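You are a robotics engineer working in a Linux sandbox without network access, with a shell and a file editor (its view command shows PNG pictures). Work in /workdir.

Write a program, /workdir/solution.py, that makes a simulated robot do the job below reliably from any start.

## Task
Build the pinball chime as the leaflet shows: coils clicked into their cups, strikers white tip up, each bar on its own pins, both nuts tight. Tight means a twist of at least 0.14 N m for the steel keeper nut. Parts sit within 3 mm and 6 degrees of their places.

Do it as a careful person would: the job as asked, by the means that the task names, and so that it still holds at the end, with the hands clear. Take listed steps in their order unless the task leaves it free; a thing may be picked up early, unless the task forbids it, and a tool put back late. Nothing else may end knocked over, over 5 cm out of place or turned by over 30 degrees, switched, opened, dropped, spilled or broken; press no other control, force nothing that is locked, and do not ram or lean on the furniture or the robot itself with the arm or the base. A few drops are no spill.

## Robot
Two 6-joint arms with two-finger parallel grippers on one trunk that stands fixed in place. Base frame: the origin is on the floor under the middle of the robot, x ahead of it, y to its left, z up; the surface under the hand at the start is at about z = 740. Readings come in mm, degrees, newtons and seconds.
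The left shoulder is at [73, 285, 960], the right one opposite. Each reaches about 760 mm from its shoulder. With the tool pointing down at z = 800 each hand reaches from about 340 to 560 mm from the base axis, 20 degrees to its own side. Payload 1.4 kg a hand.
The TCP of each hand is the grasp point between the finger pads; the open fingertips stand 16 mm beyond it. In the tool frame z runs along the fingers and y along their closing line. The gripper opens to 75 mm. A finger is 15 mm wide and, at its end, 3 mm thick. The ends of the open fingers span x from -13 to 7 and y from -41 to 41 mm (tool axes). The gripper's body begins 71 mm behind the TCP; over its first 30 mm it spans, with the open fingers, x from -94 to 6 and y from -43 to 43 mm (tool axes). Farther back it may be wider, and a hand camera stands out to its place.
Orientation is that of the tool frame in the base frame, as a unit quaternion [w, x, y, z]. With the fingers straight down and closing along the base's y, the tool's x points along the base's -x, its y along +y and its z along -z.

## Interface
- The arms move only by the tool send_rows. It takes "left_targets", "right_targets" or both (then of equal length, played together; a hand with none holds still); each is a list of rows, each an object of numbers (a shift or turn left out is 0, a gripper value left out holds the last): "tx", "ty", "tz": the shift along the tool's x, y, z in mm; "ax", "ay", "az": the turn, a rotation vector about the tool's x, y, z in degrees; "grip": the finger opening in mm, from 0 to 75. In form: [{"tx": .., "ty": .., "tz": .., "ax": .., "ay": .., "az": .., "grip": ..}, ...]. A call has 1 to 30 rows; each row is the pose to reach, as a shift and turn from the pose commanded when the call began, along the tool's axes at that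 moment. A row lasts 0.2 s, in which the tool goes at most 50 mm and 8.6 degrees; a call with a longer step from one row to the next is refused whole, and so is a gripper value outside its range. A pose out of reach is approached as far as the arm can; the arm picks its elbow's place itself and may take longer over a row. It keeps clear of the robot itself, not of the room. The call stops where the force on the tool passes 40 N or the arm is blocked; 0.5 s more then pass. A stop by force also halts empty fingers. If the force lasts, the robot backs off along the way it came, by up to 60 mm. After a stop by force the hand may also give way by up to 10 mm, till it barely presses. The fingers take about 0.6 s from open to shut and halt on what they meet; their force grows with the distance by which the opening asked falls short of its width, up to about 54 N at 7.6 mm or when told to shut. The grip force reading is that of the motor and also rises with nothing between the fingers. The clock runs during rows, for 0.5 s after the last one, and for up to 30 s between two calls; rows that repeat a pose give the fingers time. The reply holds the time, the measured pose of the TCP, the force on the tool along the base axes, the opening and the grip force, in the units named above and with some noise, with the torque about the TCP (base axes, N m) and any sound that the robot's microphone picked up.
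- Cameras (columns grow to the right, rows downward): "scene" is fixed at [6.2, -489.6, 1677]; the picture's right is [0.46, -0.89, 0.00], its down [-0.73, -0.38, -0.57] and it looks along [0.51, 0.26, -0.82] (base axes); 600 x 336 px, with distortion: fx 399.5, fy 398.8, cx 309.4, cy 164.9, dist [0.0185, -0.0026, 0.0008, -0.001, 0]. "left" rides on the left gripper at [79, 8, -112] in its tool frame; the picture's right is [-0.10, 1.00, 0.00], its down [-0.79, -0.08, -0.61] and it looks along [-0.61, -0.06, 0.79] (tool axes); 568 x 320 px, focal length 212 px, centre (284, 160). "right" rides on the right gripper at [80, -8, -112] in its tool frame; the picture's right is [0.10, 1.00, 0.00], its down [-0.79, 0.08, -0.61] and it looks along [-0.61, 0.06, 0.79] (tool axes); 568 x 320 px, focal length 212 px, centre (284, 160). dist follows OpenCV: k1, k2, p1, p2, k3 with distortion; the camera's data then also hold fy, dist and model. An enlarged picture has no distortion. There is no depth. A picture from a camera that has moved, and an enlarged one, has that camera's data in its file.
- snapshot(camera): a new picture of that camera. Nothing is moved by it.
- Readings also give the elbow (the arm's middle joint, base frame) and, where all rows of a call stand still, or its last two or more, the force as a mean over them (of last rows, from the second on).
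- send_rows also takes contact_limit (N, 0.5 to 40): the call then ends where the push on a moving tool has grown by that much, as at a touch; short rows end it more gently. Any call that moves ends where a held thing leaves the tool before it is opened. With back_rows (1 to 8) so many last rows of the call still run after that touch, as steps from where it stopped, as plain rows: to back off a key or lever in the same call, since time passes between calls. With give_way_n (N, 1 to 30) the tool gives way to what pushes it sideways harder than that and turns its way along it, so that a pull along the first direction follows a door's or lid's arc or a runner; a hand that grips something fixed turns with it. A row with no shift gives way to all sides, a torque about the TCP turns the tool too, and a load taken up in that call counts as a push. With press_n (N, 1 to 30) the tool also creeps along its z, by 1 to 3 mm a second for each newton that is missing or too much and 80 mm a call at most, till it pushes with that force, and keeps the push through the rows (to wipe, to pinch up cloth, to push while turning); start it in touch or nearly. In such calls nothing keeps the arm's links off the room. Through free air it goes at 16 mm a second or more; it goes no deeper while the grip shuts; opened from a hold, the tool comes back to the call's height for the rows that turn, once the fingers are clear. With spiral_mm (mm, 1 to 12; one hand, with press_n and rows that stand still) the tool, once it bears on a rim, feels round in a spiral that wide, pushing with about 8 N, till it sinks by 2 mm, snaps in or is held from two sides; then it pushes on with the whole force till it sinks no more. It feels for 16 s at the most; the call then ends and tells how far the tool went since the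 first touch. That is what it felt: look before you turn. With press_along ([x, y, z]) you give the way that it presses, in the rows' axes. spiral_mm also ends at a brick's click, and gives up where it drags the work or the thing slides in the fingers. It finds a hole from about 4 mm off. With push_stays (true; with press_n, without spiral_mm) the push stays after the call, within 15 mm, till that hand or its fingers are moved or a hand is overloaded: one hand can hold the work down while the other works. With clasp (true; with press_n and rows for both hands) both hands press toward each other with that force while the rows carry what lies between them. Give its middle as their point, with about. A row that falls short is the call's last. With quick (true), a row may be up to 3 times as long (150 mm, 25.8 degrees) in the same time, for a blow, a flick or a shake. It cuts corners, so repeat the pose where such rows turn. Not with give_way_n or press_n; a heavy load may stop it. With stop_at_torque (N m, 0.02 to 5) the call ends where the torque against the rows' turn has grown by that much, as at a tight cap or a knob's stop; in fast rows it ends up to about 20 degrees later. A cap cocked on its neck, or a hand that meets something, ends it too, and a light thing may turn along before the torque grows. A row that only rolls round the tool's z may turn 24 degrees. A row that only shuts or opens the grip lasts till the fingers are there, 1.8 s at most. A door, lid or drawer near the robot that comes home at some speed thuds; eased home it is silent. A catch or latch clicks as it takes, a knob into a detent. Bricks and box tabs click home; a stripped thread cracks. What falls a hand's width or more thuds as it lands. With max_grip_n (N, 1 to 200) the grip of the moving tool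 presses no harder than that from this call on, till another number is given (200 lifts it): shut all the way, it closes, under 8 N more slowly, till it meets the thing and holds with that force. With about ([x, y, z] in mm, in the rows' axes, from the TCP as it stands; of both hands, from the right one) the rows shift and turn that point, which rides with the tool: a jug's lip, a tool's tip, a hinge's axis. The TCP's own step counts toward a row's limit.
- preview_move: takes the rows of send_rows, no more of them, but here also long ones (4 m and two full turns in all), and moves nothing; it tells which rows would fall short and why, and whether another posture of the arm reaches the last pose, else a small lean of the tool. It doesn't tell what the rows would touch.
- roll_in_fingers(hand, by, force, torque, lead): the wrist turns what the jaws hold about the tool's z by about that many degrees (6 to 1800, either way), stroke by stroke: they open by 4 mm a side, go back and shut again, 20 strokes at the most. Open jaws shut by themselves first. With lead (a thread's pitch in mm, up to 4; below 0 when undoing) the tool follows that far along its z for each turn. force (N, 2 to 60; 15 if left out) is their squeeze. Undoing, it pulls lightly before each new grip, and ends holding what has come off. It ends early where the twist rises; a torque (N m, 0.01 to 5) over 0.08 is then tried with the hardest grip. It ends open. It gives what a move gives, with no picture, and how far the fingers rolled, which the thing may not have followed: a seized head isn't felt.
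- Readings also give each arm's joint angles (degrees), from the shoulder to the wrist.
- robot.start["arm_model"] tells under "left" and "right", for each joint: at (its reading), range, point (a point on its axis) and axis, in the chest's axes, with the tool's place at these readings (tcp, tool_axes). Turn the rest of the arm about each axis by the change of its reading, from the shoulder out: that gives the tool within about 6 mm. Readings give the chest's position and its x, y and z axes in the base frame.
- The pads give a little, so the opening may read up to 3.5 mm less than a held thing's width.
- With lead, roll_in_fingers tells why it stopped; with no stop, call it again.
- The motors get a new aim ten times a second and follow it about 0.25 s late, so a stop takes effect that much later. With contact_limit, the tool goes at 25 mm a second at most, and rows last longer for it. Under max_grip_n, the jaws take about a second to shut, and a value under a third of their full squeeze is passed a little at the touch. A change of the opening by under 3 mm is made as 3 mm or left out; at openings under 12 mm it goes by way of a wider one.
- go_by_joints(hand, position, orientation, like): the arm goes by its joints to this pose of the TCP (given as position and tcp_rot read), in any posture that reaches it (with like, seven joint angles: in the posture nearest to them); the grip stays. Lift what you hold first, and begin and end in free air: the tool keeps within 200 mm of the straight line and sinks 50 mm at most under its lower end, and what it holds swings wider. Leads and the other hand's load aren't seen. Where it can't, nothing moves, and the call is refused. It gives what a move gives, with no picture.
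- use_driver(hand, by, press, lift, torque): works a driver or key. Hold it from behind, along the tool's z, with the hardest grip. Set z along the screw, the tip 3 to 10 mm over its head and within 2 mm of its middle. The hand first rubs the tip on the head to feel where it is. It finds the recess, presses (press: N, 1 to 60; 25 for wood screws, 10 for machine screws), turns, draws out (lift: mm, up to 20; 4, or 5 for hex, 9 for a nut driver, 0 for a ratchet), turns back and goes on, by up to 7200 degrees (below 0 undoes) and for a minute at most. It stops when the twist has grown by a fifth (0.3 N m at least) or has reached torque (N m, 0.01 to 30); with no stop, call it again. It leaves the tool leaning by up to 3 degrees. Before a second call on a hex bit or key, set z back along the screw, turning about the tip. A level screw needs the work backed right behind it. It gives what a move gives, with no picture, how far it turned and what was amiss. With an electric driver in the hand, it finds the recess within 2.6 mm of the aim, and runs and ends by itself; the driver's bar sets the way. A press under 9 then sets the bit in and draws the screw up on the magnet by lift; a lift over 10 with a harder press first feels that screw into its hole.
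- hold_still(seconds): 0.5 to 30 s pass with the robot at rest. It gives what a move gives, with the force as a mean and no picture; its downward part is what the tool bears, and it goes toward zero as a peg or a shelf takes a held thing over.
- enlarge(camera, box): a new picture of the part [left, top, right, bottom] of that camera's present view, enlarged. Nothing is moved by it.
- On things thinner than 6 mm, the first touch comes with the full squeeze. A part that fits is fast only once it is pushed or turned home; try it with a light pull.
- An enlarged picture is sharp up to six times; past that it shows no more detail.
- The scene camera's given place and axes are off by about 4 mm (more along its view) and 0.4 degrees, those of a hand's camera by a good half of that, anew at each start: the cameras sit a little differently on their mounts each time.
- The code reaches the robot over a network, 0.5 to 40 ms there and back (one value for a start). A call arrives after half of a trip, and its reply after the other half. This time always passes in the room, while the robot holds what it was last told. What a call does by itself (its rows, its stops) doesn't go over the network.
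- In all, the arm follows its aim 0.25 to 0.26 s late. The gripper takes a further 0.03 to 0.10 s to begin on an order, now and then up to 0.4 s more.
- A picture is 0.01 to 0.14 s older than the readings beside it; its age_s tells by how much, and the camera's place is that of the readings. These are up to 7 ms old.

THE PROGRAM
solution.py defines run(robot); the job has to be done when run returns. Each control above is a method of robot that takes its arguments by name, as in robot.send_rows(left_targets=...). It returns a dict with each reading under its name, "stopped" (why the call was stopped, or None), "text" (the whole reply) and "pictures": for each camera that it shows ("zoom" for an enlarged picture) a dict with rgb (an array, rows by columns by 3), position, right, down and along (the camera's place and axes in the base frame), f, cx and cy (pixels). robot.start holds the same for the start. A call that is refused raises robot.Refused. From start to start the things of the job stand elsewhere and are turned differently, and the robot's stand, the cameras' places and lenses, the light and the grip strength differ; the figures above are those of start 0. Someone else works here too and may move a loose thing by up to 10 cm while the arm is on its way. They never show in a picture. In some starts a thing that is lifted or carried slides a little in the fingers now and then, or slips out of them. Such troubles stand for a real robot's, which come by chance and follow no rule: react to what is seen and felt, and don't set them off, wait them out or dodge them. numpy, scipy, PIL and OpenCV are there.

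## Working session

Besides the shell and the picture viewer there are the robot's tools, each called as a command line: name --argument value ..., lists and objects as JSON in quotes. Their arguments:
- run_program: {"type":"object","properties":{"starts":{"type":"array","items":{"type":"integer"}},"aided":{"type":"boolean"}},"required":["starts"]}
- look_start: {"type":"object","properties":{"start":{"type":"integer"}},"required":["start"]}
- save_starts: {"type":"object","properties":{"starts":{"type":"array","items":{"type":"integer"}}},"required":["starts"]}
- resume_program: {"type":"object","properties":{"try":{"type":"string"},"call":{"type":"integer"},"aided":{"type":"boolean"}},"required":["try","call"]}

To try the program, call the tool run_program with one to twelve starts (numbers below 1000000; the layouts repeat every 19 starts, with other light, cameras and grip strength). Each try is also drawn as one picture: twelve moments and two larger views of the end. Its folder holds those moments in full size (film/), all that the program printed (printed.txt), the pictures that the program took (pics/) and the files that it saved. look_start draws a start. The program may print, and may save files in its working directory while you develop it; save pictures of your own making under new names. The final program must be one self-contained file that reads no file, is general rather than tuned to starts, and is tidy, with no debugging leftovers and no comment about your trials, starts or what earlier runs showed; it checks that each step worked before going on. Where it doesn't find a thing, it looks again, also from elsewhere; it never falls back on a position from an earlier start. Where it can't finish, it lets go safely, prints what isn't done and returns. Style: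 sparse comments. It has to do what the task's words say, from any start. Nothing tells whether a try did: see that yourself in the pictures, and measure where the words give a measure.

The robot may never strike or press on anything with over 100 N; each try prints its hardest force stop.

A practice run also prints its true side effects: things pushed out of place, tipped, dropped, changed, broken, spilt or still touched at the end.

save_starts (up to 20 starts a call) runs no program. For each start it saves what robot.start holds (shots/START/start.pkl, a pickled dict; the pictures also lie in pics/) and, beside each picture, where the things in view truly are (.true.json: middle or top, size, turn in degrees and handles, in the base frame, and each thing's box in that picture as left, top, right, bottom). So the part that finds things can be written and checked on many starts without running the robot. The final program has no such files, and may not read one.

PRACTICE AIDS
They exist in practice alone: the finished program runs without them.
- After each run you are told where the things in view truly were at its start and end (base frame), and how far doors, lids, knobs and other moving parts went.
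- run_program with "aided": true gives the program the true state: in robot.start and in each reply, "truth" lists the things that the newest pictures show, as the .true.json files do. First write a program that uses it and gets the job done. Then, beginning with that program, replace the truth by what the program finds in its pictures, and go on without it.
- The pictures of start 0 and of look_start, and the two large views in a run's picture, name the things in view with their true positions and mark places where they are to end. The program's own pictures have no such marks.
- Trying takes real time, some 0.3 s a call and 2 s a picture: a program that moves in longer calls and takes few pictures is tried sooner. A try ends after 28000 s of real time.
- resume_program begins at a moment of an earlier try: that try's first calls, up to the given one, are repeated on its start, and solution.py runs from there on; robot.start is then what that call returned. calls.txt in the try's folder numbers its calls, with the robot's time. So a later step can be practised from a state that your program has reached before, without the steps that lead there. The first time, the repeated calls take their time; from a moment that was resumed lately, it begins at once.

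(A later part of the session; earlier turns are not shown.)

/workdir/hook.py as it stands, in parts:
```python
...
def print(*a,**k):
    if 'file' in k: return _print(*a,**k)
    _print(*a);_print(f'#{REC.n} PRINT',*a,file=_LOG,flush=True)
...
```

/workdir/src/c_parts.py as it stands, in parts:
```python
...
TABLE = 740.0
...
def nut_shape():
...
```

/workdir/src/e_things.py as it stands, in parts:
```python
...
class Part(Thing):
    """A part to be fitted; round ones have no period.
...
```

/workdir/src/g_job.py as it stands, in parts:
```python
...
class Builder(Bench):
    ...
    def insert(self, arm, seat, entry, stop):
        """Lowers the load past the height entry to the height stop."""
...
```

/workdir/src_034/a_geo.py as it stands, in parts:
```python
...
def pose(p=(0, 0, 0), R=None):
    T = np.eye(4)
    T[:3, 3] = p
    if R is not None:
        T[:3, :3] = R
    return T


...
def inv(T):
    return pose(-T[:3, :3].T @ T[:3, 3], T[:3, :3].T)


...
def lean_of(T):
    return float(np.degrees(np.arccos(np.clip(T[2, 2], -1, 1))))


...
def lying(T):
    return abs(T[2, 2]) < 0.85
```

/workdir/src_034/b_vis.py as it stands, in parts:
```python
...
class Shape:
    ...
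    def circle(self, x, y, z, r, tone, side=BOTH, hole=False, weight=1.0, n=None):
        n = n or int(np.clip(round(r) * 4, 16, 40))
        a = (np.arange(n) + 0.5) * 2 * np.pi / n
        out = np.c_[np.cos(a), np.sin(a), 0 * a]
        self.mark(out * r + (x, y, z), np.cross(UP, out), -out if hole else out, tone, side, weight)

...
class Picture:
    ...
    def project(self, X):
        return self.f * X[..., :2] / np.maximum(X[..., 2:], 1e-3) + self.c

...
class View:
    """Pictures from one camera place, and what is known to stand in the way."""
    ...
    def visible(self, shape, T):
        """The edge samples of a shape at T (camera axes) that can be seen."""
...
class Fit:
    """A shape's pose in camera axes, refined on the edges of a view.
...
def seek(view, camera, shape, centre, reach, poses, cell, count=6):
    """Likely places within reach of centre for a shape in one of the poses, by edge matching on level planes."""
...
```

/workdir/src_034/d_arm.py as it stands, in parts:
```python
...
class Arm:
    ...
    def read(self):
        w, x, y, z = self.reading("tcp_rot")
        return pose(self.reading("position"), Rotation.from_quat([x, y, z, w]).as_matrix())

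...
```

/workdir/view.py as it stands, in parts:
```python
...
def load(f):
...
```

```bash
cd /workdir && sed -n 251,490p src/g_job.py; cat hook.py e12.py e16.py lg.sh rs.sh ed.py
```

```text
        for height in (16, 8):
            view = arm.look(apply(arm.tool @ arm.held, part.own.corners()), wide=True)
            self.see_load(arm, view)
            if not part.tumbled or part.kind == "striker":
                goal = release @ inv(arm.held)
            arm.approach(raised(goal, TABLE + height - arm.lowest(goal)))
        for _ in range(8):
            before = arm.tool[2, 3]
            arm.lift(-4, 2)
            if before - arm.tool[2, 3] < 1.2 and arm.lowest(arm.tool) < TABLE + 7:
                break
        else:
            raise Failed(f"the {part.name} did not get down to the table")
        arm.lift(3)
        left = arm.tool @ arm.held
        arm.load, part.level = None, TABLE
        part.set_on(None, flat(*left[:2, 3], TABLE, yaw_of(left)))
        arm.jaws(part.width + GAPE + 16 * part.tumbled)
        self.clear(arm, 8)
        if part.tumbled:
            self.forget(part)

    # ------------------------------------------------------------ the nuts

    def plan_strokes(self, nut):
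        """The arm, tilt and first and last heading of the widest easy stroke round a nut."""
        site, cloud = nut.T[:3, 3], self.cloud(nut)
        cloud = cloud[np.hypot(*(cloud - site)[:, :2].T) > 25]
        best = 0.0, None
        for arm in self.arms:
            way = bearing(site - arm.chain.base)
            for tilt in range(0, 49, 6):
                def free(turn):
                    T = flat(*site, way + turn) @ nut.hold(tilt, 0)
                    return arm.room(raised(T, 12)) > 14 and arm.room(raised(T, 50)) > 5 and nut.hand.clearance(T, cloud) > 6
                first, last = (side * next((a for a in range(0, 90, 10) if not free(side * (a + 10))), 90) for side in (1, -1))
                if free(0) and first - last + 50 - tilt > best[0] and first > last:
                    best = first - last + 50 - tilt, (arm, tilt, way + first, way + last)
        if best[1] is None:
            raise Hopeless("no hand can turn the nut")
        return best[1]

    def turned(self, arm, nut, angle):
        """The aim after the hand has gone round the nut's axis."""
        axis = pose(nut.T[:3, 3])
        return arm.as_read(axis @ flat(0, 0, 0, angle) @ inv(axis) @ arm.tool) @ inv(arm.read) @ arm.aim

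    def stray(self, arm, nut):
        """Looks, and gives the shift that would centre the open fingers on a nut."""
        place = nut.place
        seen = self.sight(arm, arm.look(apply(nut.T, nut.own.corners())), nut)
        middle, nut.place = apply(nut.T, (nut.pinch[0] + 0.5) * UP), place
        return seen * np.array([0.6, 0.6, 0.35]) * np.clip(middle - apply(arm.tool, nut.pinch[1] * UP), -5, 5)

    def twist(self, arm, nut):
        """The torque with which a nut resists being done up."""
        wrench = arm.wrench
        return wrench[5] + np.cross(arm.tool[:3, 3] - nut.T[:3, 3], wrench[:3])[2] / 1000

    def wring(self, arm, nut, path, enough):
        """Goes along a path in steps till the twist is enough; gives the twist reached twice, and the steps taken."""
        twists, taken = [0.0, self.twist(arm, nut)], 0
        while taken < len(path) and sorted(twists)[-2] < enough:
            arm.steer(arm.line(arm.aim, path[taken], 4, 4) + [path[taken]] * 2)
            twists.append(self.twist(arm, nut))
            taken += 1
        return sorted(twists)[-2], taken

    def screw(self, nut):
        """Runs a nut down its stud and tightens it; gives the twist beyond the arm's own friction."""
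        arm, tilt, first, last = self.plan_strokes(nut)
        self.review(arm, nut)
        self.reach(arm, nut, flat(0, 0, 0, (first + last) / 2 - yaw_of(nut.T)) @ nut.hold(tilt, 0))
        n = int(np.ceil((first - last) / 8))
        shares = np.r_[0, (np.arange(n) + 0.5) / n, 1]
        arc = [self.turned(arm, nut, (0.5 - s) * (first - last)) for s in shares]
        shifts, idle, hard = np.zeros((2, 3)), [0.05], [0.0]
        path, done = arc, len(arc) // 2
        for _ in range(int(4500 / (first - last))):
            arm.steer([raised(T, 4) for T in path[:done][::-1]] + [raised(path[0], 2), path[0]])
            shifts[0] += self.stray(arm, nut)
            path = [pose((1 - s, s) @ shifts) @ T for s, T in zip(shares, arc)]
            friction, done = np.clip(np.median(idle), 0.04, 0.08), 1
            arm.steer([path[0]] * 2, 0, max_grip_n=200)
            if arm.width < nut.width / 2:
                arm.jaws(nut.width + GAPE)
                raise Lost(nut)
            if max(hard) < TIGHT:
                free = arm.steer(path[1:], stop_at_torque=0.12)
                done = len(path) if free else 1 + int(np.argmin([norm(gap(arm.aim, T)[3:]) for T in path]))
                idle += [self.twist(arm, nut)] * free
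            if done < len(path):
                twist, taken = self.wring(arm, nut, path[done:], friction + 1.5 * TIGHT)
                hard.append(twist - friction)
                done += taken
            arm.jaws(nut.width + GAPE)
            if max(hard) > 1.5 * TIGHT or sum(twist > TIGHT for twist in hard) > 3:
                break
            if done == len(path):
                shifts[1] += self.stray(arm, nut)
        self.clear(arm, 8)
        nut.place = flat(*nut.place[:2, 3], NUT_SEAT + 1.5)
        self.review(arm, nut)
        if max(hard) < TIGHT or nut.place[2, 3] - NUT_SEAT > 2.5:
            raise Failed("the nut did not come down tight")
        return max(hard)

    # ------------------------------------------------------------ the job

    def steps(self):
        """In the leaflet's order: name, parts that will do, seat, and heights of entry, letting go and rest."""
        cups = {note: (x, BACK_ROW - span / 2) for note, (x, _, span) in NOTES.items()}
        for note, at in cups.items():
            yield f"coil of the {note} bar", self.coils, flat(*at, PLATE), RING - PLATE, 2, 0
        for note, at in cups.items():
            yield f"striker of the {note} bar", self.strikers, flat(*at, PLATE), 40, 10, 0
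        for note, at in cups.items():
            yield f"{note} bar", [self.bars[note]], flat(*at, GROMMET), PIN_TOP - GROMMET, 0, 0
        yield "keeper strip", [self.strip], flat(0, BACK_ROW, SHOULDER), STUD_TOP - SHOULDER, 0, 0
        for side, x in (("left", -STUD_X), ("right", STUD_X)):
            yield f"{side} nut", self.nuts, flat(x, BACK_ROW, NUT_SEAT), STUD_TOP - NUT_SEAT, 3.5, 4.4

    def fetch(self, parts, seat):
        """Gets one of the parts into a hand that can bring it to its seat."""
        for _ in range(6):
            self.find_lost()
            site = raised(self.frame.T @ seat, parts[0].drop)
            arm = next((arm for arm in self.arms if arm.load), None)
            if arm is None:
                part, way, spot = self.plan(parts, site)
                self.pick(way.arm, part, way.hold)
                if spot is None:
                    return way.arm
                self.put_down(way.arm, spot)
                continue
            part, inward = arm.load, [Way(1.0, arm, inv(arm.held))]
            if part.tumbled:
                self.put_down(arm, self.righting(part, inward)[2])
            elif stance(arm, part, inv(arm.held), site, self.cloud(part))[0] > -0.1:
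                return arm
            else:
                self.put_down(arm, self.stopover(part, inward, self.onward(part, site)[:10], self.free_spots(part))[2])
        raise Failed(f"the {parts[0].name} could not be brought near")

    def review(self, arm, part):
        """Looks at the frame and a part on it from above, and from the sides if need be."""
        for height, swing in ((150, 0), (140, 35), (140, -35)):
            self.travel(arm, self.viewpoint(arm, (part.T[:3, 3] + self.frame.T[:3, 3]) / 2, height, swing))
            try:
                return self.see_part(arm, part)
            except Lost as why:
                lost = why
        raise lost

    def seated(self, part, seat):
        off = inv(seat) @ part.place
        return self.miss(part, off) < 2.5 and abs(off[2, 3]) < 2.8 and lean_of(off) < 5

    def place(self, arm, seat, entry, stop, rest):
        part = arm.load
        seat = self.carry(arm, seat, entry)
        part.tried.append(self.over_seat(arm, seat, part.drop))
        self.insert(arm, seat, entry, stop)
        if part.kind == "coil":
            self.press(arm)
            return self.let_go(arm, seat)
        seat = raised(seat, rest)
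        self.let_go(arm, seat)
        for look in (self.see_part, self.review):
            with suppress(Lost):
                look(arm, part)
                if self.seated(part, seat):
                    part.place = seat
                    return part
        self.review(arm, part)
        if not self.seated(part, seat):
            raise Failed(f"the {part.name} does not sit in its place")
        part.place = seat
        return part

    def give_up_on(self, thing):
        """Marks a thing as missing, after freeing the hand that had it."""
        for arm in self.arms:
            if arm.load is thing and arm.width > thing.width / 2:
                self.put_down(arm)
            elif arm.load is thing:
                arm.load = None
                thing.set_on(None, arm.tool @ arm.held)
        if thing not in self.fitted:
            self.forget(thing)

    def persist(self, action):
        """Tries an action again and again, finding what has gone astray in between."""
        lost = None
        for tries_left in range(7, -1, -1):
            try:
                if lost:
                    self.give_up_on(lost)
                    lost = None
                self.find_lost()
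                return action()
            except Failed as why:
                if not tries_left or isinstance(why, Hopeless):
                    raise
                print(f"Trying again: {why}.")
                lost = why.thing if isinstance(why, Lost) else lost

    def build(self):
        self.survey()
        for name, parts, seat, *heights in self.steps():
            def fit():
                return self.place(self.fetch([p for p in parts if p not in self.fitted], seat), seat, *heights)

            part = self.persist(fit)
            self.fitted.append(part)
            if part.kind == "nut":
                print(f"{name}: tightened with {self.persist(lambda: self.screw(part)):.2f} N m")
            self.todo.remove(name)

    def retire(self):
        for arm in self.arms:
            if arm.load:
                self.put_down(arm)
        for arm in self.arms:
            self.park(arm)


def run(robot):
    builder = Builder(robot)
    for task in (builder.build, builder.retire):
        try:
            task()
        except (Failed, robot.Refused) as why:
            print(f"Stopped: {why}.")
    print("Not done: " + ", ".join(builder.todo) if builder.todo else "The chime is built.")

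# ---- development hooks
import pickle as _pk, time as _tm, traceback as _tb, os as _os, functools as _ft
np.set_printoptions(precision=2,suppress=True,linewidth=220)
_LOG=open('log.txt','w')
def say(*a,both=False):
    print(*a,file=_LOG,flush=True)
    if both: print(*a)
_T={};_T0=_tm.time()
_SEEN={}
def _watch(s,r):
    for t in r.get('truth') or []:
        c=np.array(t['centre']);old=_SEEN.setdefault(t['name'],[]);v=np.r_[c,t['tilt']*.5]
        if old and min(norm(v-o) for o in old)>5 and 'B' in globals() and not any(a.load and a.load.kind in t['name'] and norm(a.read[:3,3]-c)<110 for a in B.arms):
            say(f'  #{s.n} TRUTH',t['name'],c,t['yaw'],t['tilt']);old.append(v)
        if not old: old.append(v)
class Rec:
    def __init__(s,robot,verbose=1):
        s._r=robot;s.start=robot.start;s.Refused=robot.Refused;s.n=0;s.verbose=verbose;s.truth=robot.start.get('truth',[]);_watch(s,robot.start) if 'B' not in globals() else 0;globals()['REC']=s
    def __getattr__(s,name):
        f=getattr(s._r,name)
        def g(**k):
            t0=_tm.time();r=f(**k);_T[name]=_T.get(name,0)+_tm.time()-t0;s.n+=1;s.keys=list(r);s.truth=r.get('truth') or s.truth;_watch(s,r)
            if s.n>globals().get('STOP',1e9): raise SystemExit
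            if name=='hold_still' and s.verbose<2:
                if getattr(s,'prev','')==name: say(f'   #{s.n} wait')
                if 'heard' in r['text']: say(f'   #{s.n} HEARD',[l for l in r['text'].split('\n') if 'heard' in l])
            elif name not in('snapshot','enlarge'):
                known=('left_','right_','chest ','time_s','stops so far')
                extra=[l for l in r['text'].split('\n') if not l.startswith(known) and 'joints allow' not in l and l!=r['stopped']]
                opts={a:b for a,b in k.items() if not a.endswith('_targets') and a not in('seconds','max_grip_n','stop_at_torque')}
                h='left' if 'left_targets' in k or k.get('hand')=='left' else 'right' if 'right_targets' in k or 'hand' in k else getattr(s,'h','left');s.h=h
                rows=k.get(h+'_targets');d='' if not rows else f'{len(rows)}r {np.array(list(rows[-1].values())).round(1)}'
                if extra or r['stopped'] or opts or s.verbose>1:
                    say(f'   #{s.n} t={r.get("time_s")} {name[:9]} {h[0]} {d} {opts or ""} p={r.get(h+"_position")} F={r.get(h+"_wrist_force")} M={r.get(h+"_torque")} w={r.get(h+"_grip_width")} gf={r.get(h+"_grip_force")} q={r.get(h+"_joint angles")}',r['stopped'] or '',extra or '')
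            s.prev=name;return r
        return g
def canvas(view,S=3):
    b=view.pictures[0];k0=S*212.5/b.f if b.f<1000 else 1;W,H=b.size
    M=cv2.resize(b.rgb,(int(W*k0),int(H*k0)),interpolation=cv2.INTER_CUBIC)
    F=b.f*k0;C=(b.c+.5)*k0-.5
    for p in view.pictures[1:]:
        k=F/p.f;A=np.array([[k,0,C[0]-k*p.c[0]],[0,k,C[1]-k*p.c[1]]])
        cv2.warpAffine(p.rgb,A,M.shape[1::-1],M,flags=cv2.INTER_LINEAR,borderMode=cv2.BORDER_TRANSPARENT)
    return M,F,C
def _wrap(cls,name):
    def deco(f):
        old=getattr(cls,name)
        setattr(cls,name,lambda *a,**k:f(old,*a,**k))
    return deco
def _pose(T): return np.r_[T[:3,3],rotvec(T)]
_os.makedirs('views',exist_ok=True)
def _keep(tag,view,shape,T):
    V=dict(pics=[dict(rgb=cv2.imencode('.jpg',p.rgb,[1,95])[1],f=p.f,c=p.c,pose=p.pose) for p in view.pictures],veil=view.veil,solids=[(vars(a),b) for a,b in view.solids],shape=vars(shape),T=T)
    _pk.dump(V,open(f'views/{REC.n:04d}_{tag.replace(" ","_")}.pkl','wb'))
@_wrap(Bench,'match')
def _(old,s,arm,view,thing,T,slack):
    f=old(s,arm,view,thing,T,slack);s._fits=getattr(s,'_fits',[])+[f];return f
@_wrap(Bench,'note')
def _(old,s,arm,thing,fit):
    pre=gap(thing.T,arm.camera@fit.T) if thing.place is not None and (thing.bed or thing).place is not None else None
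    old(s,arm,thing,fit);s._noted=fit
    say(f'  #{REC.n} {arm.side[0]} sees {thing.name} {fit.score:.2f} n={fit.count} d={pre} at {_pose(thing.T)}',*(['err',arm.errors] if arm not in s.trained else []))
@_wrap(Bench,'sight')
def _(old,s,arm,view,thing):
    s._fits=[];r=old(s,arm,view,thing);f=s._noted if r else max(s._fits,key=lambda f:f.score)
    if not r: say(f'  #{REC.n} MISSED',thing.name,[(round(f.score,2),f.count) for f in s._fits])
    if not r or KEEP: _keep(thing.name,view,thing.shape,f.T)
    return r
@_wrap(Bench,'discover')
def _(old,s,arm,things,*a):
    s._fits=[];r=old(s,arm,things,*a);say(f'  #{REC.n} discover',[t.name for t in things],[f'{f.score:.2f}/{f.whole:.2f}' for f in sorted(s._fits,key=lambda f:-f.whole)[:8]],r);return r
@_wrap(Bench,'candidates')
def _(old,s,arm,view,thing,centre,reach):
    r=old(s,arm,view,thing,centre,reach)
    if not thing.period:
        say(f'  #{REC.n} CANDS',thing.name,reach,[f'{f.score:.2f}/{f.whole:.2f} l{lean_of(f.place):.0f} {apply(f.place,thing.middle).round()}' for f in r[:4]], 'truth',[(t['centre'],t['tilt']) for t in REC.truth if t['name'].endswith(thing.kind) and norm((t['centre']-centre)[:2])<reach+25 and reach<50])
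        if reach<50 and r: _keep('close',view,r[0].rest.shape,r[0].T)
    return r
@_wrap(Builder,'put_down')
def _(old,s,arm,*a):
    r=old(s,arm,*a);say(f'  #{REC.n} PUT tilt {tilt_of(arm.tool):.0f} heading {heading_of(arm.tool):.0f}');return r
@_wrap(Builder,'see_load')
def _(old,s,arm,view):
    h=arm.held;r=old(s,arm,view);T=inv(arm.mount)@arm.held
    f=Fit(view,arm.load.own,T,(.01,)*6,.5)
    say(f'  #{REC.n} load {arm.load.name} {r} {f.score:.2f} n={f.count} d={gap(h,arm.held)} y={apply(arm.held,(0,0,arm.load.pinch[0]))}')
    if not r or KEEP: _keep('load',view,arm.load.own,T)
    return r
@_wrap(Builder,'offset')
def _(old,s,arm,*a):
    r=old(s,arm,*a);say(f'  #{REC.n} OFFSET',_pose(r),'F',arm.wrench);return r
@_wrap(Builder,'plan')
def _(old,s,parts,site,*a):
    t=_tm.time();r=old(s,parts,site,*a)
    p,w,spot=r;say(f'#{REC.n} PLAN',p.name,p.T[:3,3],w.arm.side,'merit',round(w.merit,2),'tilt',round(tilt_of(inv(flat(0,0,0,p.way))@w.hold)),w.hold[:3,3],'VIA' if spot is not None else '',None if spot is None else (spot[:3,3],round(lean_of(spot)),round(bearing(spot[:3,2]) if lying(spot) else yaw_of(spot))),round(_tm.time()-t,1),'s');return r
KEEP=True

import base64 as _b64,zlib as _zl
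def _state(o,memo):
    if isinstance(o,(Thing,Shape,Arm,Chain,Picture,Bench,Hand)):
        if id(o) in memo: return ('ref',id(o))
        memo[id(o)]=1
        return ('obj',id(o),type(o).__name__,{k:_state(v,memo) for k,v in vars(o).items() if k not in('robot','_fits','_noted','tones','rgb') and not(isinstance(o,Thing) and k in('rests','hand'))})
    if isinstance(o,list): return ('list',[_state(v,memo) for v in o])
    if isinstance(o,dict) and any(isinstance(v,Thing) for v in o.values()): return ('dict',{k:_state(v,memo) for k,v in o.items()})
    return ('raw',o)
def _build(d,memo):
    if d[0]=='ref': return memo[d[1]]
    if d[0]=='obj':
        o=memo[d[1]]=object.__new__(globals()[d[2]])
        for k,v in d[3].items(): setattr(o,k,_build(v,memo))
        return o
    if d[0]=='list': return [_build(v,memo) for v in d[1]]
    if d[0]=='dict': return {k:_build(v,memo) for k,v in d[1].items()}
    return d[1]
def migrate(b):
    if hasattr(b,'taken'):
        P=b.taken;b.rests=P[np.abs(P[:,2]-758.5)<2];del b.taken
        for t in(b.frame,b.block): b.rests=b.rests[(np.abs(apply(inv(t.T),b.rests)[:,:2])>(120,105)).any(1)]
def checkpoint(b,tag):
    open(f'ck_{REC.n:04d}_{tag}.txt','w').write(f"CK={_b64.b64encode(_zl.compress(_pk.dumps((REC.n,_state(b,{})))))!r}\n");say('CHECKPOINT',REC.n,tag,'t',b.arms[0].state['time_s'],'real',round(_tm.time()-_T0),{k:round(v) for k,v in _T.items()})
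def begin(robot,verbose=1):
    if 'CK' not in globals():
        b=globals()['B']=Builder(Rec(robot,verbose));b.survey();checkpoint(b,'survey');return b
    r=Rec(robot,verbose);r.n,d=_pk.loads(_zl.decompress(_b64.b64decode(CK)));b=_build(d,{})
    migrate(b)
    for a in b.arms: a.robot=r;a.parked=getattr(a,'parked',None)
    globals()['B']=b;refresh(b)
    return b


def refresh(b):
    old=Arm.__init__;Arm.__init__=lambda *a:None
    try: n=Builder(REC)
    finally: Arm.__init__=old
    for t,u in zip(b.things,n.things):
        tum=getattr(t,'upright',t.own) is not t.own
        for k,v in vars(u).items():
            if k not in('bed','place','riders','level') and not(k=='last_seen' and hasattr(t,k)): setattr(t,k,v)
        if tum: t.own=t.rests[-1].shape



@_wrap(Builder,'stray')
def _(old,s,arm,nut):
    w=arm.wrench;r=old(s,arm,nut);say(f'  #{REC.n} STRAY',r,'z',round(nut.place[2,3]-NUT_SEAT,2));return r
@_wrap(Builder,'twist')
def _(old,s,arm,nut):
    r=old(s,arm,nut);say(f'  #{REC.n} TWIST',round(r,3),arm.wrench[:3],arm.width,arm.reading('grip_force'),[t['yaw'] for t in REC.truth if 'nut' in t['name'] and norm(t['centre']-nut.T[:3,3])<20]);return r
@_wrap(Builder,'plan_strokes')
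def _(old,s,nut):
    r=old(s,nut);say(f'#{REC.n} STROKES',r[0].side,r[1],r[2]-r[3]);return r
@_wrap(Builder,'let_go')
def _(old,s,arm,seat):
    s._seat=seat;return old(s,arm,seat)
@_wrap(Builder,'miss')
def _(old,s,part,off):
    if part.bed is s.frame: say(f'  #{REC.n} RESULT',part.name,_pose(off))
    return old(s,part,off)

@_wrap(Builder,'persist')
def _(old,s,action):
    r=old(s,action)
    if isinstance(r,Part): s.fitted.append(r);checkpoint(s,r.kind);s.fitted.pop()
    return r
_print=print
def print(*a,**k):
    if 'file' in k: return _print(*a,**k)
    _print(*a);_print(f'#{REC.n} PRINT',*a,file=_LOG,flush=True)
@_wrap(Bench,'reconcile')
def _(old,s):
    pre=[a.anchor_place for a in s.arms];e=[a.errors[0] for a in s.arms];old(s)
    say('RECONCILE',pre,'->',_pose(s.frame.T)[[0,1,5]],[round(a.errors[0]-x,2) for a,x in zip(s.arms,e)],[(t['centre'],t['yaw']) for t in REC.truth if 'frame' in t['name']])
def run(robot):
    b=begin(robot,globals().get('VERBOSE',1))
    try:
        steps=list(b.steps());n=len(b.fitted)
        if n>10: print(b.screw(b.fitted[-1]))
        b.steps=lambda:steps[n:];b.survey=lambda:0
        class W: pass
        _s=_state
        def st(o,memo):
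            if o is b:
                k=vars(b).pop('steps'),vars(b).pop('survey')
                try: return _s(o,memo)
                finally: b.steps,b.survey=k
            return _s(o,memo)
        globals()['_state']=st
        b.build();b.retire();say('DONE',both=True)
    except SystemExit: pass
    except Exception: say(_tb.format_exc());print(_tb.format_exc()[-120:])
def run(robot):
    b=begin(robot)
    rng=np.random.default_rng(int(abs(b.frame.T[0,3])*1000))
    def drop(p):
        w=b.ways(p,p.T)[0];arm=w.arm
        b.pick(arm,p,w.hold);b.clear(arm)
        T=arm.tool.copy();T[:3,3]+=np.r_[rng.normal(0,15,2),0]+((-50,60,0) if rng.random()<.3 else (0,0,0))
        T=T@pose(R=rot((rng.normal(0,10),rng.choice([-1,1])*rng.uniform(25,45)*(1 if tilt_of(T)<25 else 0)+(rng.uniform(25,45) if tilt_of(T)>=25 else 0),0)))
        arm.move(b.over(arm,T));arm.load=None;p.last_seen=arm.tool[:3,3];arm.jaws(p.width+20);say('DROPPED',p.name);checkpoint(b,'drop')
    steps=list(b.steps())
    for p,k in ((b.coils[1],2),(b.strikers[1],5),(b.nuts[0],10)):
        try:
            drop(p);name,parts,seat,*h=steps[k]
            if k<10:
                b.persist(lambda:b.place(b.fetch([p],seat),seat,*h));b.fitted.append(p)
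            else:
                arm=b.persist(lambda:b.fetch([p],seat));b.put_down(arm)
            say('RECOVERED',p.name,[(t['centre'],t['tilt']) for t in REC.truth if t['name'].endswith(p.kind) and norm((t['centre']-p.T[:3,3])[:2])<25],both=True)
        except Exception as e:
            say(_tb.format_exc());print(p.name,'FAILED',e)
            for arm in b.arms:
                if arm.load: arm.load=None;arm.jaws(70)
            b.things.remove(p);b.things.append(p);p.set_on(None,flat(0,900,TABLE))
#!/bin/sh
grep -v "sees \| load \|discover" /workdir/runs/$1*/log.txt | sed 's/ F \[.*//; s/  */ /g; s/send_rows . [0-9]*r \[[^]]*\]//; s/array//g; s/ M=\[[^]]*\]//; s/hand out of reach, approached as far as the arm can//; s/; the commanded pose.*//; s/{.send_rows.*//' | cut -c1-${2:-150}
#!/bin/sh
# short story of a run
for d in /workdir/runs/$1*; do echo "== ${d##*/}"; grep "${2:-RECONCILE\|PRINT\|DROPPED\|stopped\|short by}" $d/log.txt | sed 's/  */ /g; s/array//g; s/np.float64//g; s/ p=\[.*q=\[[^]]*\]//; s/send_rows . [0-9]*r \[[^]]*\]//' | cut -c1-${3:-150} | head -${4:-14}; done
def sub(f,a,b,n=1):
    s=open(f).read();assert s.count(a)>=1,(f,a);assert n==0 or s.count(a)==n,(f,a,s.count(a));open(f,'w').write(s.replace(a,b))
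def cut(f,a,b,new):
    s=open(f).read();i=s.index(a);j=s.index(b,i) if b else len(s);open(f,'w').write(s[:i]+new+s[j:])
A,B,C,D,E,F,G=('/workdir/src/'+x for x in('a_geo.py','b_vis.py','c_parts.py','d_arm.py','e_things.py','f_bench.py','g_job.py'))
```

```bash
cd /workdir && ./lg.sh 038_start153 190 | grep -n "CANDS\|DROPPED\|PRINT\|TRUTH\|RECOV" | tail -22; echo; grep -n "stopped\|force" runs/038_start162/log.txt | cut -c1-420 | head -5; ls runs/038_start153/pics | grep -E "^(37[0-9]|39[0-9])_" | head -30
```

```text
48: #271 CANDS striker 170 ['0.81/0.80 l0 [364. -0. 768.]', '0.81/0.15 l90 [419. 17. 745.]'] truth []
49: #274 CANDS striker 18 ['0.82/0.80 l0 [364. -0. 769.]', '0.82/0.80 l0 [364. -0. 769.]'] truth [([357.0, 9.0, 768.0], 0)]
51: #301 TRUTH chime striker [477. 21. 867.] 94.0 1
61: #332 TRUTH chime striker [482. 19. 774.] 95.0 0
64:RECOVERED striker [([482.0, 19.0, 774.0], 0)]
65:#336 PRINT RECOVERED striker [([482.0, 19.0, 774.0], 0)]
66: #362 TRUTH steel keeper nut [ 528. -151. 771.] -39.0 90
67:DROPPED nut
69: #371 CANDS nut 170 ['0.58/0.55 l47 [ 534. -164. 767.]', '0.57/0.52 l0 [ 531. -165. 768.]'] truth []
70: #374 CANDS nut 18 [] truth [([528.0, -151.0, 771.0], 90)]
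72: #384 CANDS nut 170 ['0.80/0.02 l47 [ 638. -231. 771.]', '0.60/0.08 l90 [618. -96. 771.]'] truth []
73: #393 CANDS nut 170 ['0.77/0.70 l90 [ 529. -163. 771.]', '0.63/0.54 l0 [ 530. -162. 768.]', '0.56/0.44 l47 [ 533. -160. 766.]'] truth []
74: #396 CANDS nut 18 [] truth [([528.0, -151.0, 771.0], 90)]
76: #406 CANDS nut 170 ['0.56/0.49 l0 [ 531. -163. 768.]', '0.56/0.48 l90 [ 527. -161. 771.]', '0.56/0.07 l90 [478. 13. 750.]'] truth []
77: #409 CANDS nut 18 [] truth [([528.0, -151.0, 771.0], 90)]
79: #419 CANDS nut 170 ['0.76/0.76 l90 [ 529. -167. 770.]', '0.68/0.57 l0 [ 531. -166. 768.]', '0.60/0.60 l47 [ 530. -166. 772.]', '0.62/0.45 l180 [ 532. -164. 768.]'] truth []
80: #422 CANDS nut 18 [] truth [([528.0, -151.0, 771.0], 90)]
82: #432 CANDS nut 170 ['0.86/0.08 l90 [ 714. -250. 750.]', '0.78/0.10 l47 [ 638. -243. 770.]', '0.63/0.21 l47 [ 632. -235. 771.]', '0.64/0.05 l47 [ 636. -232. 771.]'] truth []
83: #441 CANDS nut 170 [] truth []
84: #451 CANDS nut 170 ['0.56/0.24 l90 [488. 22. 750.]', '0.72/0.01 l0 [485. 20. 747.]', '0.56/0.13 l47 [486. 24. 751.]'] truth []
85: #461 CANDS nut 170 [] truth []
104:#461 PRINT nut FAILED the nut was not found

150:   #305 t=326.3 send_rows r 20r [194.3 199.  -37.7  -6.7   1.9 -35.5  60. ]  p=[485.9, -409.8, 909.2] F=[2.9, -0.4, 1.1] M=[0.03, 0.02, -0.03] w=63.2 gf=0.1 q=[-16.3, 45.9, 0.0, 56.1, 72.9, 86.1, 3.7] stopped in row 2 (right hand): the force on the tool passed its limit at 40 N (the readings are from after the stop); the commanded pose is now the measured one 
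161:   #328 t=352.2 send_rows r 8r [ -9.6   1.2 -56.9   0.    0.    0. ]  p=[401.4, -197.7, 853.7] F=[-1.5, -0.7, -2.4] M=[0.0, -0.02, 0.03] w=15.1 gf=0.0 q=[16.7, 24.5, 0.0, 103.1, 42.8, 90.5, 1.4] stopped in row 6 (right hand): the held thing left the tool; the commanded pose is now the measured one 
373_zoom.json
373_zoom.png
374_zoom.json
374_zoom.png
379_zoom.json
379_zoom.png
392_zoom.json
392_zoom.png
393_zoom.json
393_zoom.png
396_zoom.json
396_zoom.png
397_zoom.json
397_zoom.png
```

```bash
cd /workdir && sed -n 140,152p runs/038_start162/log.txt | cut -c1-330; sed -n 300,308p runs/038_start162/calls.txt | cut -c1-200; ls runs/038_start153/pics | tail -50 | grep png | tr '\n' ' '
```

```text
    self.find_lost()
    ~~~~~~~~~~~~~~^^
  File "solution.py", line 1332, in find_lost
    self.search([thing], thing.last_seen + np.array([(0, 0, 0)] + ring))
    ~~~~~~~~~~~^^^^^^^^^^^^^^^^^^^^^^^^^^^^^^^^^^^^^^^^^^^^^^^^^^^^^^^^^
  File "solution.py", line 1296, in search
    raise Hopeless(f"the {missing[0].name} was not found")
<run_path>.Hopeless: the striker was not found

#304 PRINT striker FAILED the striker was not found
   #305 t=326.3 send_rows r 20r [194.3 199.  -37.7  -6.7   1.9 -35.5  60. ]  p=[485.9, -409.8, 909.2] F=[2.9, -0.4, 1.1] M=[0.03, 0.02, -0.03] w=63.2 gf=0.1 q=[-16.3, 45.9, 0.0, 56.1, 72.9, 86.1, 3.7] stopped in row 2 (right hand): the force on the tool passed its limit at 40 N (the readings are from after the stop); the command
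  #310 r sees parts block 0.76 n=657 d=[-0.45  1.78  1.2   0.2  -0.01 -0.13] at [ 471.39 -239.39  740.54    0.01   -0.    -82.75]
  #310 r sees nut 0.92 n=82 d=[ 0.07 -0.04  0.1   0.01  0.    0.  ] at [ 402.46 -212.95  761.63    0.01   -0.    -82.75]
300 316.5 s enlarge
301 316.5 s enlarge
302 322.9 s send_rows
303 323.9 s hold_still
304 323.9 s enlarge
305 326.3 s send_rows
306 328.2 s send_rows
307 332.6 s send_rows
308 333.6 s hold_still
471_zoom.png 472_zoom.png 473_zoom.png 474_zoom.png 478_right.png 479_zoom.png 480_zoom.png 481_zoom.png 482_zoom.png 483_zoom.png 484_zoom.png 488_left.png 489_zoom.png 490_zoom.png 491_zoom.png 492_zoom.png 493_zoom.png 494_zoom.png 499_right.png 500_zoom.png 501_zoom.png 502_zoom.png 503_zoom.png 504_zoom.png 505_zoom.png 
```

View /workdir/runs/038_start153/pics/374_zoom.png

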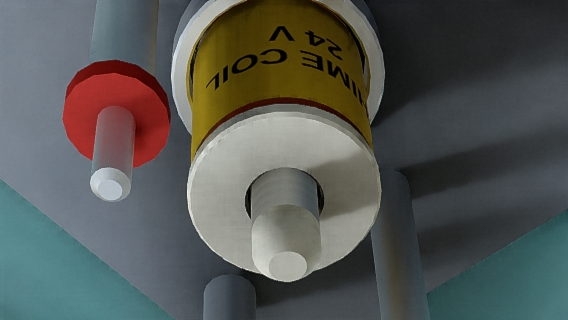

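```bash
cd /workdir && sed -n 362,376p runs/038_start153/calls.txt; ls runs/038_start153/pics | grep png | awk -F_ '$1>440' | tr '\n' ' '; python3 - <<'E'
import json,glob
for f in sorted(glob.glob('/workdir/runs/038_start153/pics/*zoom.json')):
    d=json.load(open(f)); n=int(f.split('/')[-1][:3])
    if n>440 and abs(d['f']/212-1/0.38)>0.1: print(n,round(d['f']),[round(x) for x in d['position']],end=' | ')
E
```

```text
362 410.3 s send_rows
363 413.0 s send_rows
364 414.0 s hold_still
365 414.0 s snapshot
366 414.1 s enlarge
367 414.1 s enlarge
368 414.1 s enlarge
369 414.2 s enlarge
370 414.2 s enlarge
371 414.2 s enlarge
372 425.6 s send_rows
373 426.6 s hold_still
374 426.7 s enlarge
375 429.9 s send_rows
376 431.0 s hold_still
441_right.png 442_zoom.png 443_zoom.png 444_zoom.png 445_zoom.png 446_zoom.png 447_zoom.png 450_zoom.png 455_right.png 456_zoom.png 457_zoom.png 458_zoom.png 459_zoom.png 460_zoom.png 461_zoom.png 464_zoom.png 468_right.png 469_zoom.png 470_zoom.png 471_zoom.png 472_zoom.png 473_zoom.png 474_zoom.png 478_right.png 479_zoom.png 480_zoom.png 481_zoom.png 482_zoom.png 483_zoom.png 484_zoom.png 488_left.png 489_zoom.png 490_zoom.png 491_zoom.png 492_zoom.png 493_zoom.png 494_zoom.png 499_right.png 500_zoom.png 501_zoom.png 502_zoom.png 503_zoom.png 504_zoom.png 505_zoom.png 450 931 [426, -178, 955] | 464 943 [424, -183, 956] | 
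```

```bash
cd /workdir && python3 - <<'E'
import json,glob,cv2,numpy as np
ims=[]
for f in sorted(glob.glob('/workdir/runs/038_start153/pics/*zoom.json')):
    d=json.load(open(f)); n=int(f.split('/')[-1][:3])
    if 400<n<470 and abs(d['f']/212-1/0.38)>0.1: print(n,round(d['f']),[round(x) for x in d['position']]);ims.append(cv2.imread(f[:-4]+'png'))
ims=ims[-4:]
cv2.imwrite('tmp/v.png',np.vstack([np.hstack(ims[:2]),np.hstack(ims[2:4])]))
E
```

```text
414 950 [428, -181, 957]
437 931 [424, -179, 954]
450 931 [426, -178, 955]
464 943 [424, -183, 956]
```

View /workdir/tmp/v.png

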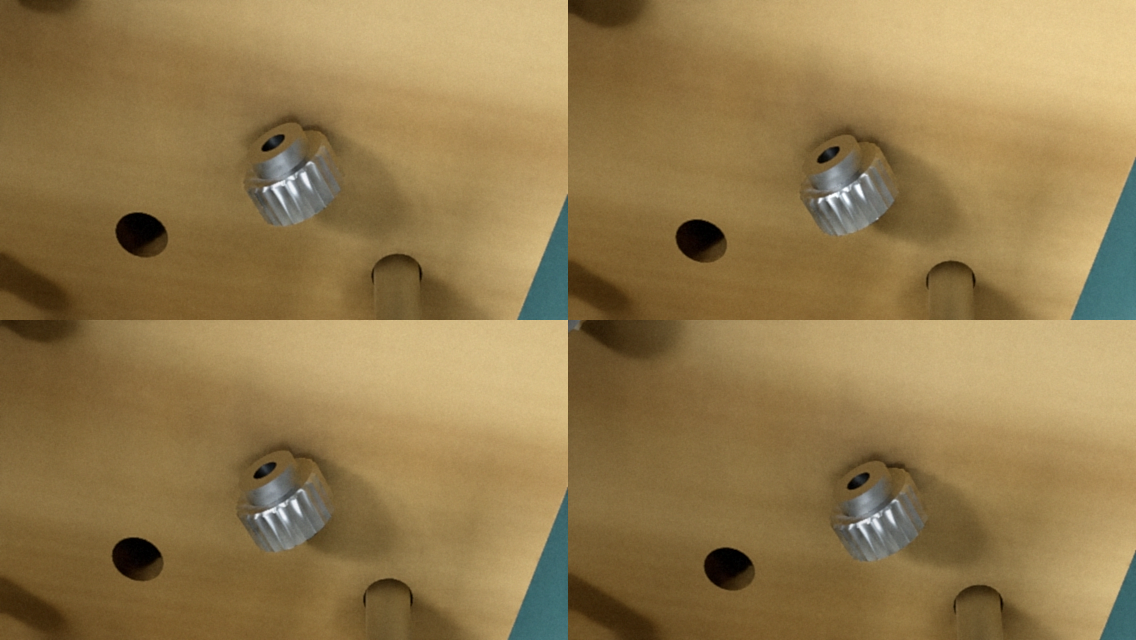

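```bash
cd /workdir && cat src/*.py > tmp/lib.py && cat > tmp/n1.py <<'E'
import sys,json; sys.path.insert(0,'/workdir/tmp')
from lib import *
np.set_printoptions(precision=2,suppress=True,linewidth=200)
nut=Part("nut", "nut", nut_shape(), TABLE+21, 20, (9.5, 12), 25)
out=[]
for n in (414,437,450,464):
    d=json.load(open(f'/workdir/runs/038_start153/pics/{n}_zoom.json'));d['rgb']=cv2.imread(f'/workdir/runs/038_start153/pics/{n}_zoom.png')[...,::-1].copy()
    p=Picture(d);v=View([p]);cam=p.pose
    ray=cam[:3,:3]@np.r_[(np.array([288,175])-p.c)/p.f,1];c=cam[:3,3]+ray*(771-cam[2,3])/ray[2]
    res=[]
    for rest in nut.rests:
        if rest.level<750: continue
        for T in seek(v,cam,rest.shape,np.r_[c[:2],rest.level],18,rest.poses,1.5):
            ly=lying(T)
            f=Fit(v,rest.shape,inv(cam)@T,(2,6,6,6,1,.01) if ly else (6,6,2,.3,.3,.01),6,nut.middle if ly else (0,0,0))
            res.append((f.score,f.whole,lean_of(cam@f.T),f,rest))
    res.sort(key=lambda r:-r[0]-r[1]);print(n,[(round(a,2),round(float(b),2),round(c)) for a,b,c,*_ in res[:5]])
    f,rest=res[0][3:]
    k,P,X,normal,tone,w=v.visible(rest.shape,f.T);im=cv2.resize(p.rgb[...,::-1],None,fx=4,fy=4,interpolation=cv2.INTER_CUBIC)
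    for uv in p.project(X): cv2.circle(im,tuple(((uv+.5)*4).astype(int)),2,(0,0,255),-1)
    out.append(im[420:1000,880:1460])
cv2.imwrite('/workdir/tmp/v.png',np.vstack([np.hstack(out[:2]),np.hstack(out[2:])]))
E
python3 tmp/n1.py
```

```text
414 [(0.49, 0.42, 47), (0.46, 0.43, 0), (0.45, 0.43, 0), (0.43, 0.41, 180), (0.43, 0.41, 180)]
437 [(0.48, 0.44, 47), (0.47, 0.43, 90), (0.44, 0.42, 48), (0.44, 0.42, 0), (0.46, 0.38, 47)]
450 [(0.5, 0.48, 0), (0.47, 0.45, 47), (0.44, 0.44, 47), (0.47, 0.4, 47), (0.41, 0.41, 180)]
464 [(0.45, 0.42, 0), (0.44, 0.41, 0), (0.46, 0.37, 47), (0.42, 0.4, 48), (0.4, 0.39, 90)]
```

View /workdir/tmp/v.png

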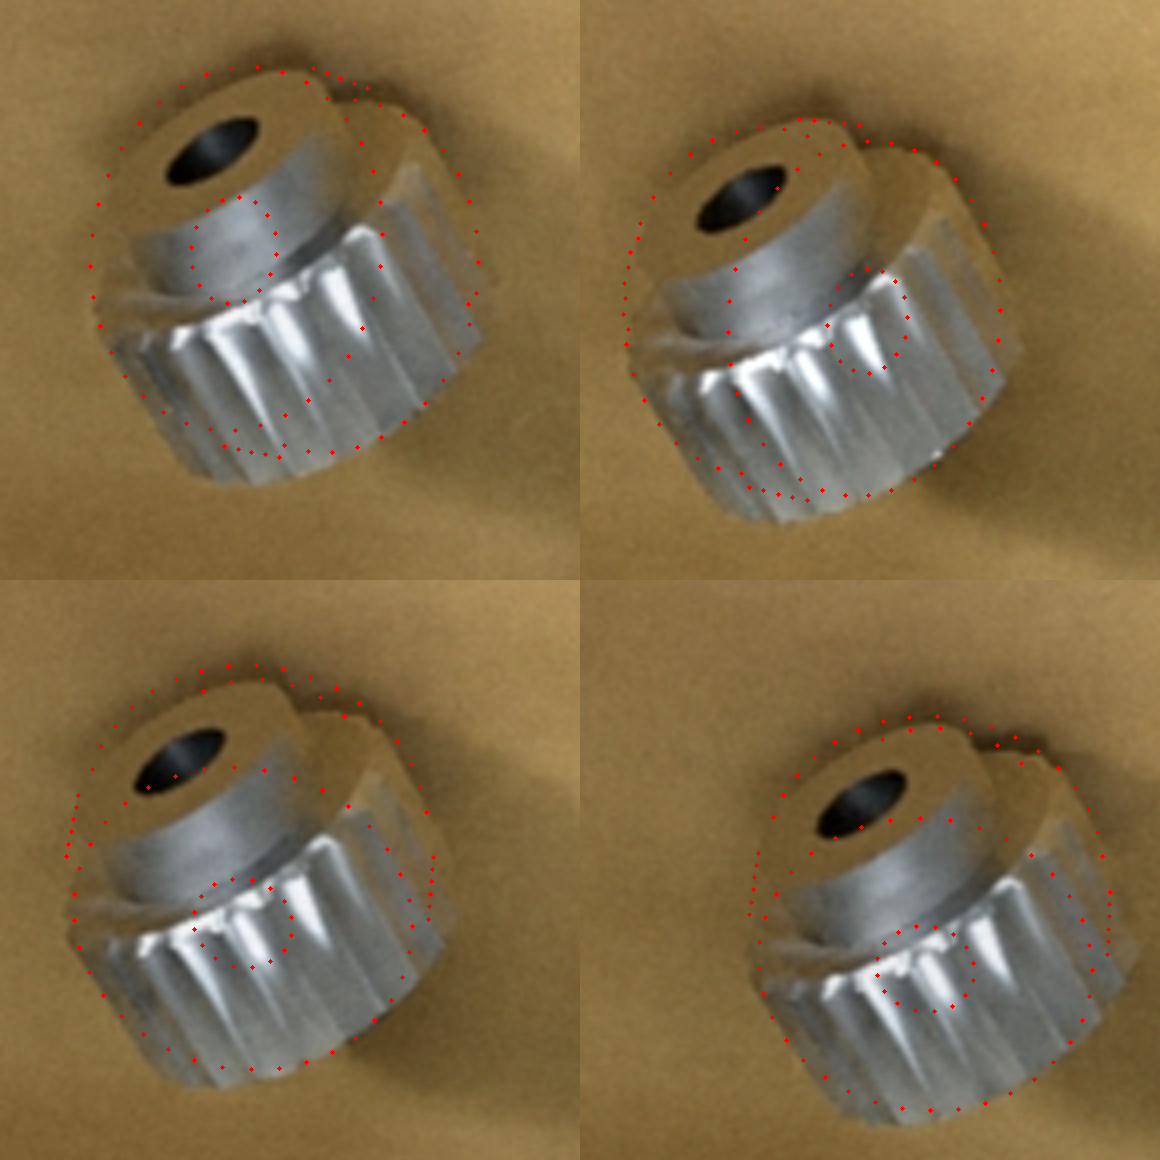

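```bash
cd /workdir && python3 - <<'E'
s=open('tmp/n1.py').read()
s=s.replace("for T in seek(v,cam,rest.shape,np.r_[c[:2],rest.level],18,rest.poses,1.5):","for T in [pose(np.r_[c[:2],rest.level])@Q for Q in rest.poses]:")
open('tmp/n2.py','w').write(s)
E
time python3 tmp/n2.py
```

```text
414 [(0.67, 0.64, 90), (0.67, 0.64, 90), (0.5, 0.5, 48), (0.5, 0.48, 47), (0.48, 0.47, 90)]
437 [(0.71, 0.67, 90), (0.66, 0.54, 90), (0.51, 0.48, 90), (0.49, 0.47, 47), (0.48, 0.46, 47)]
450 [(0.69, 0.63, 90), (0.68, 0.63, 90), (0.51, 0.5, 48), (0.49, 0.49, 0), (0.5, 0.48, 90)]
464 [(0.66, 0.62, 90), (0.66, 0.6, 90), (0.66, 0.59, 90), (0.45, 0.41, 0), (0.46, 0.37, 47)]
real	0m2.454s
user	0m2.586s
sys	0m0.084s
```

View /workdir/tmp/v.png

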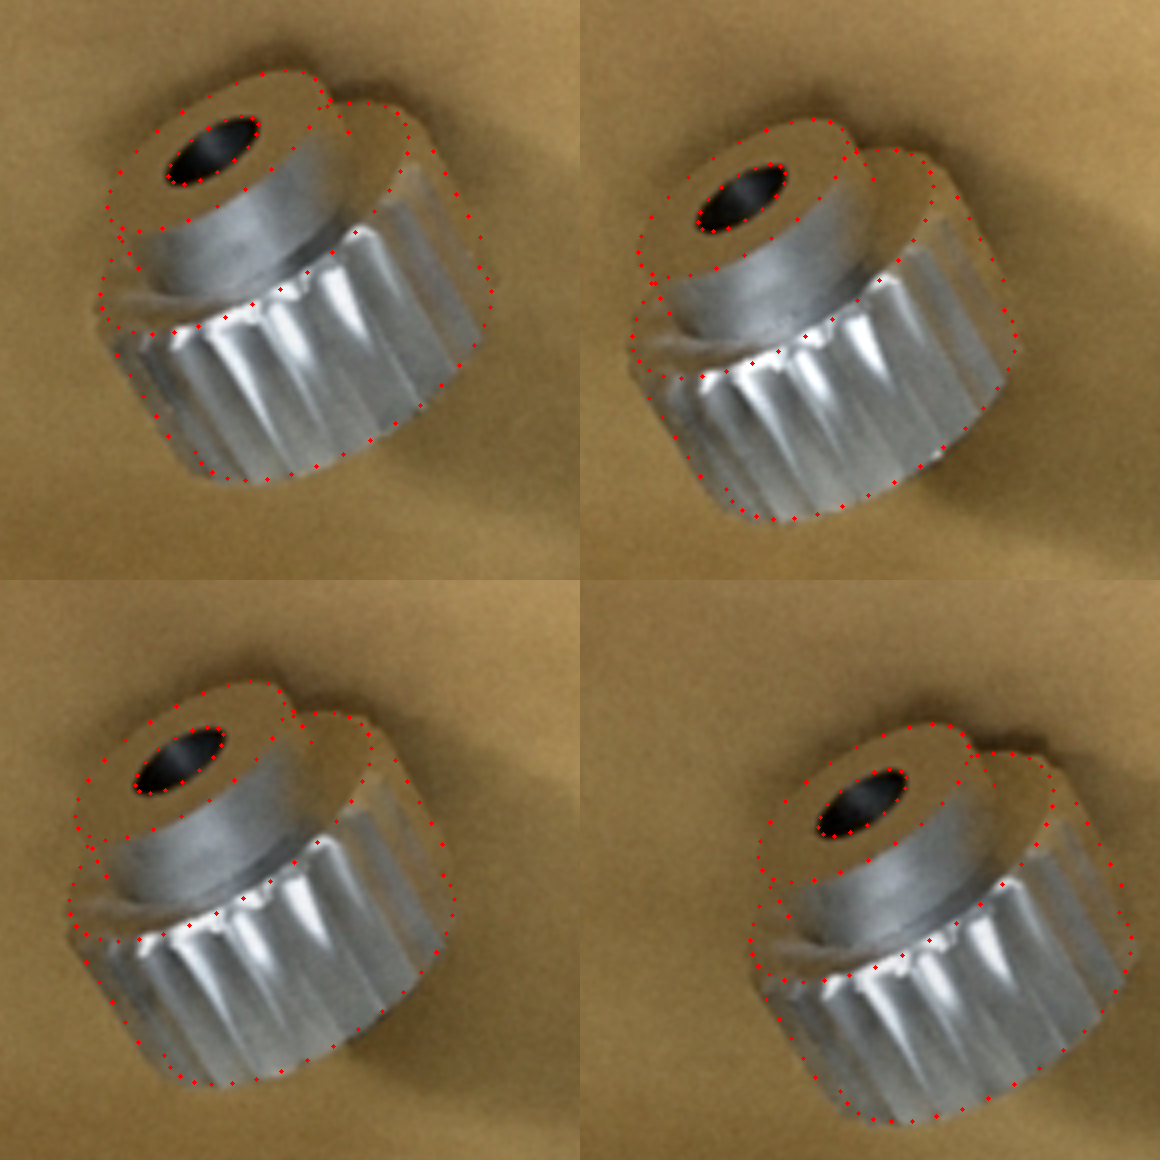

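```bash
cd /workdir && for c in 0.5 0.7 1.0; do sed "s/rest.poses,1.5)/rest.poses,$c)/; s/(2,6,6,6,1,.01) if ly else (6,6,2,.3,.3,.01),6/(2,4,4,4,1,.01) if ly else (4,4,2,.3,.3,.01),4/" tmp/n1.py > tmp/n3.py; echo $c; ( time python3 tmp/n3.py ) 2>&1 | grep -v "^$\|user\|sys"; done; sed -n 120,139p runs/038_start162/log.txt | cut -c1-250
```

```text
0.5
414 [(0.67, 0.63, 90), (0.46, 0.42, 0), (0.46, 0.41, 90), (0.44, 0.41, 90), (0.43, 0.42, 180)]
437 [(0.51, 0.5, 90), (0.49, 0.45, 47), (0.48, 0.44, 90), (0.46, 0.44, 90), (0.45, 0.44, 47)]
450 [(0.69, 0.63, 90), (0.49, 0.48, 0), (0.49, 0.48, 90), (0.47, 0.43, 47), (0.43, 0.43, 47)]
464 [(0.49, 0.47, 90), (0.48, 0.38, 90), (0.44, 0.41, 0), (0.43, 0.42, 47), (0.42, 0.4, 0)]
real	0m2.724s
0.7
414 [(0.67, 0.63, 90), (0.5, 0.48, 47), (0.46, 0.43, 0), (0.47, 0.39, 47), (0.43, 0.42, 180)]
437 [(0.51, 0.52, 90), (0.51, 0.49, 90), (0.49, 0.47, 90), (0.46, 0.45, 47), (0.47, 0.43, 47)]
450 [(0.69, 0.62, 90), (0.49, 0.48, 0), (0.48, 0.44, 47), (0.47, 0.43, 47), (0.43, 0.43, 47)]
464 [(0.62, 0.48, 90), (0.44, 0.4, 0), (0.45, 0.4, 47), (0.42, 0.4, 0), (0.41, 0.39, 47)]
real	0m2.431s
1.0
414 [(0.49, 0.47, 90), (0.51, 0.41, 47), (0.45, 0.43, 0), (0.43, 0.42, 180), (0.44, 0.41, 89)]
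437 [(0.66, 0.54, 90), (0.47, 0.41, 47), (0.44, 0.42, 47), (0.43, 0.4, 0), (0.43, 0.39, 90)]
450 [(0.62, 0.48, 90), (0.49, 0.48, 0), (0.47, 0.43, 47), (0.42, 0.4, 47), (0.42, 0.4, 180)]
464 [(0.62, 0.48, 90), (0.47, 0.39, 47), (0.45, 0.41, 90), (0.44, 0.41, 0), (0.39, 0.38, 47)]
real	0m1.928s
  #268 discover ['striker'] ['0.66/0.63', '0.64/0.55', '0.50/0.50', '0.50/0.49', '0.51/0.48', '0.48/0.48', '0.48/0.47', '0.49/0.43'] []
  #277 CANDS striker 170 ['0.58/0.55 l0 [ 211. -202.  768.]', '0.58/0.53 l90 [ 248. -255.  746.]', '0.60/0.50 l90 [ 247. -247.  745.]'] truth []
  #280 CANDS striker 18 [] truth []
  #283 CANDS striker 18 [] truth []
  #283 discover ['striker'] ['0.59/0.56', '0.56/0.55', '0.58/0.55', '0.55/0.55', '0.58/0.53', '0.54/0.52', '0.55/0.52', '0.60/0.50'] []
  #292 CANDS striker 170 ['0.71/0.04 l0 [407. -39. 768.]'] truth []
  #292 discover ['striker'] ['0.52/0.45', '0.43/0.37', '0.41/0.35', '0.43/0.33', '0.46/0.31', '0.31/0.12', '0.55/0.07', '0.35/0.06'] []
  #301 CANDS striker 170 ['0.58/0.55 l90 [ 542. -495.  746.]', '0.59/0.36 l0 [ 470. -312.  787.]'] truth []
  #304 CANDS striker 18 [] truth []
  #304 discover ['striker'] ['0.61/0.60', '0.58/0.55', '0.50/0.48', '0.48/0.45', '0.51/0.45', '0.52/0.44', '0.44/0.43', '0.50/0.42'] []
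Traceback (most recent call last):
  File "solution.py", line 2006, in run
    b.persist(lambda:b.place(b.fetch([p],seat),seat,*h));b.fitted.append(p)
    ~~~~~~~~~^^^^^^^^^^^^^^^^^^^^^^^^^^^^^^^^^^^^^^^^^^^
  File "solution.py", line 1866, in <lambda>
    setattr(cls,name,lambda *a,**k:f(old,*a,**k))
                                   ~^^^^^^^^^^^^
  File "solution.py", line 1981, in _
    r=old(s,action)
  File "solution.py", line 1782, in persist
```

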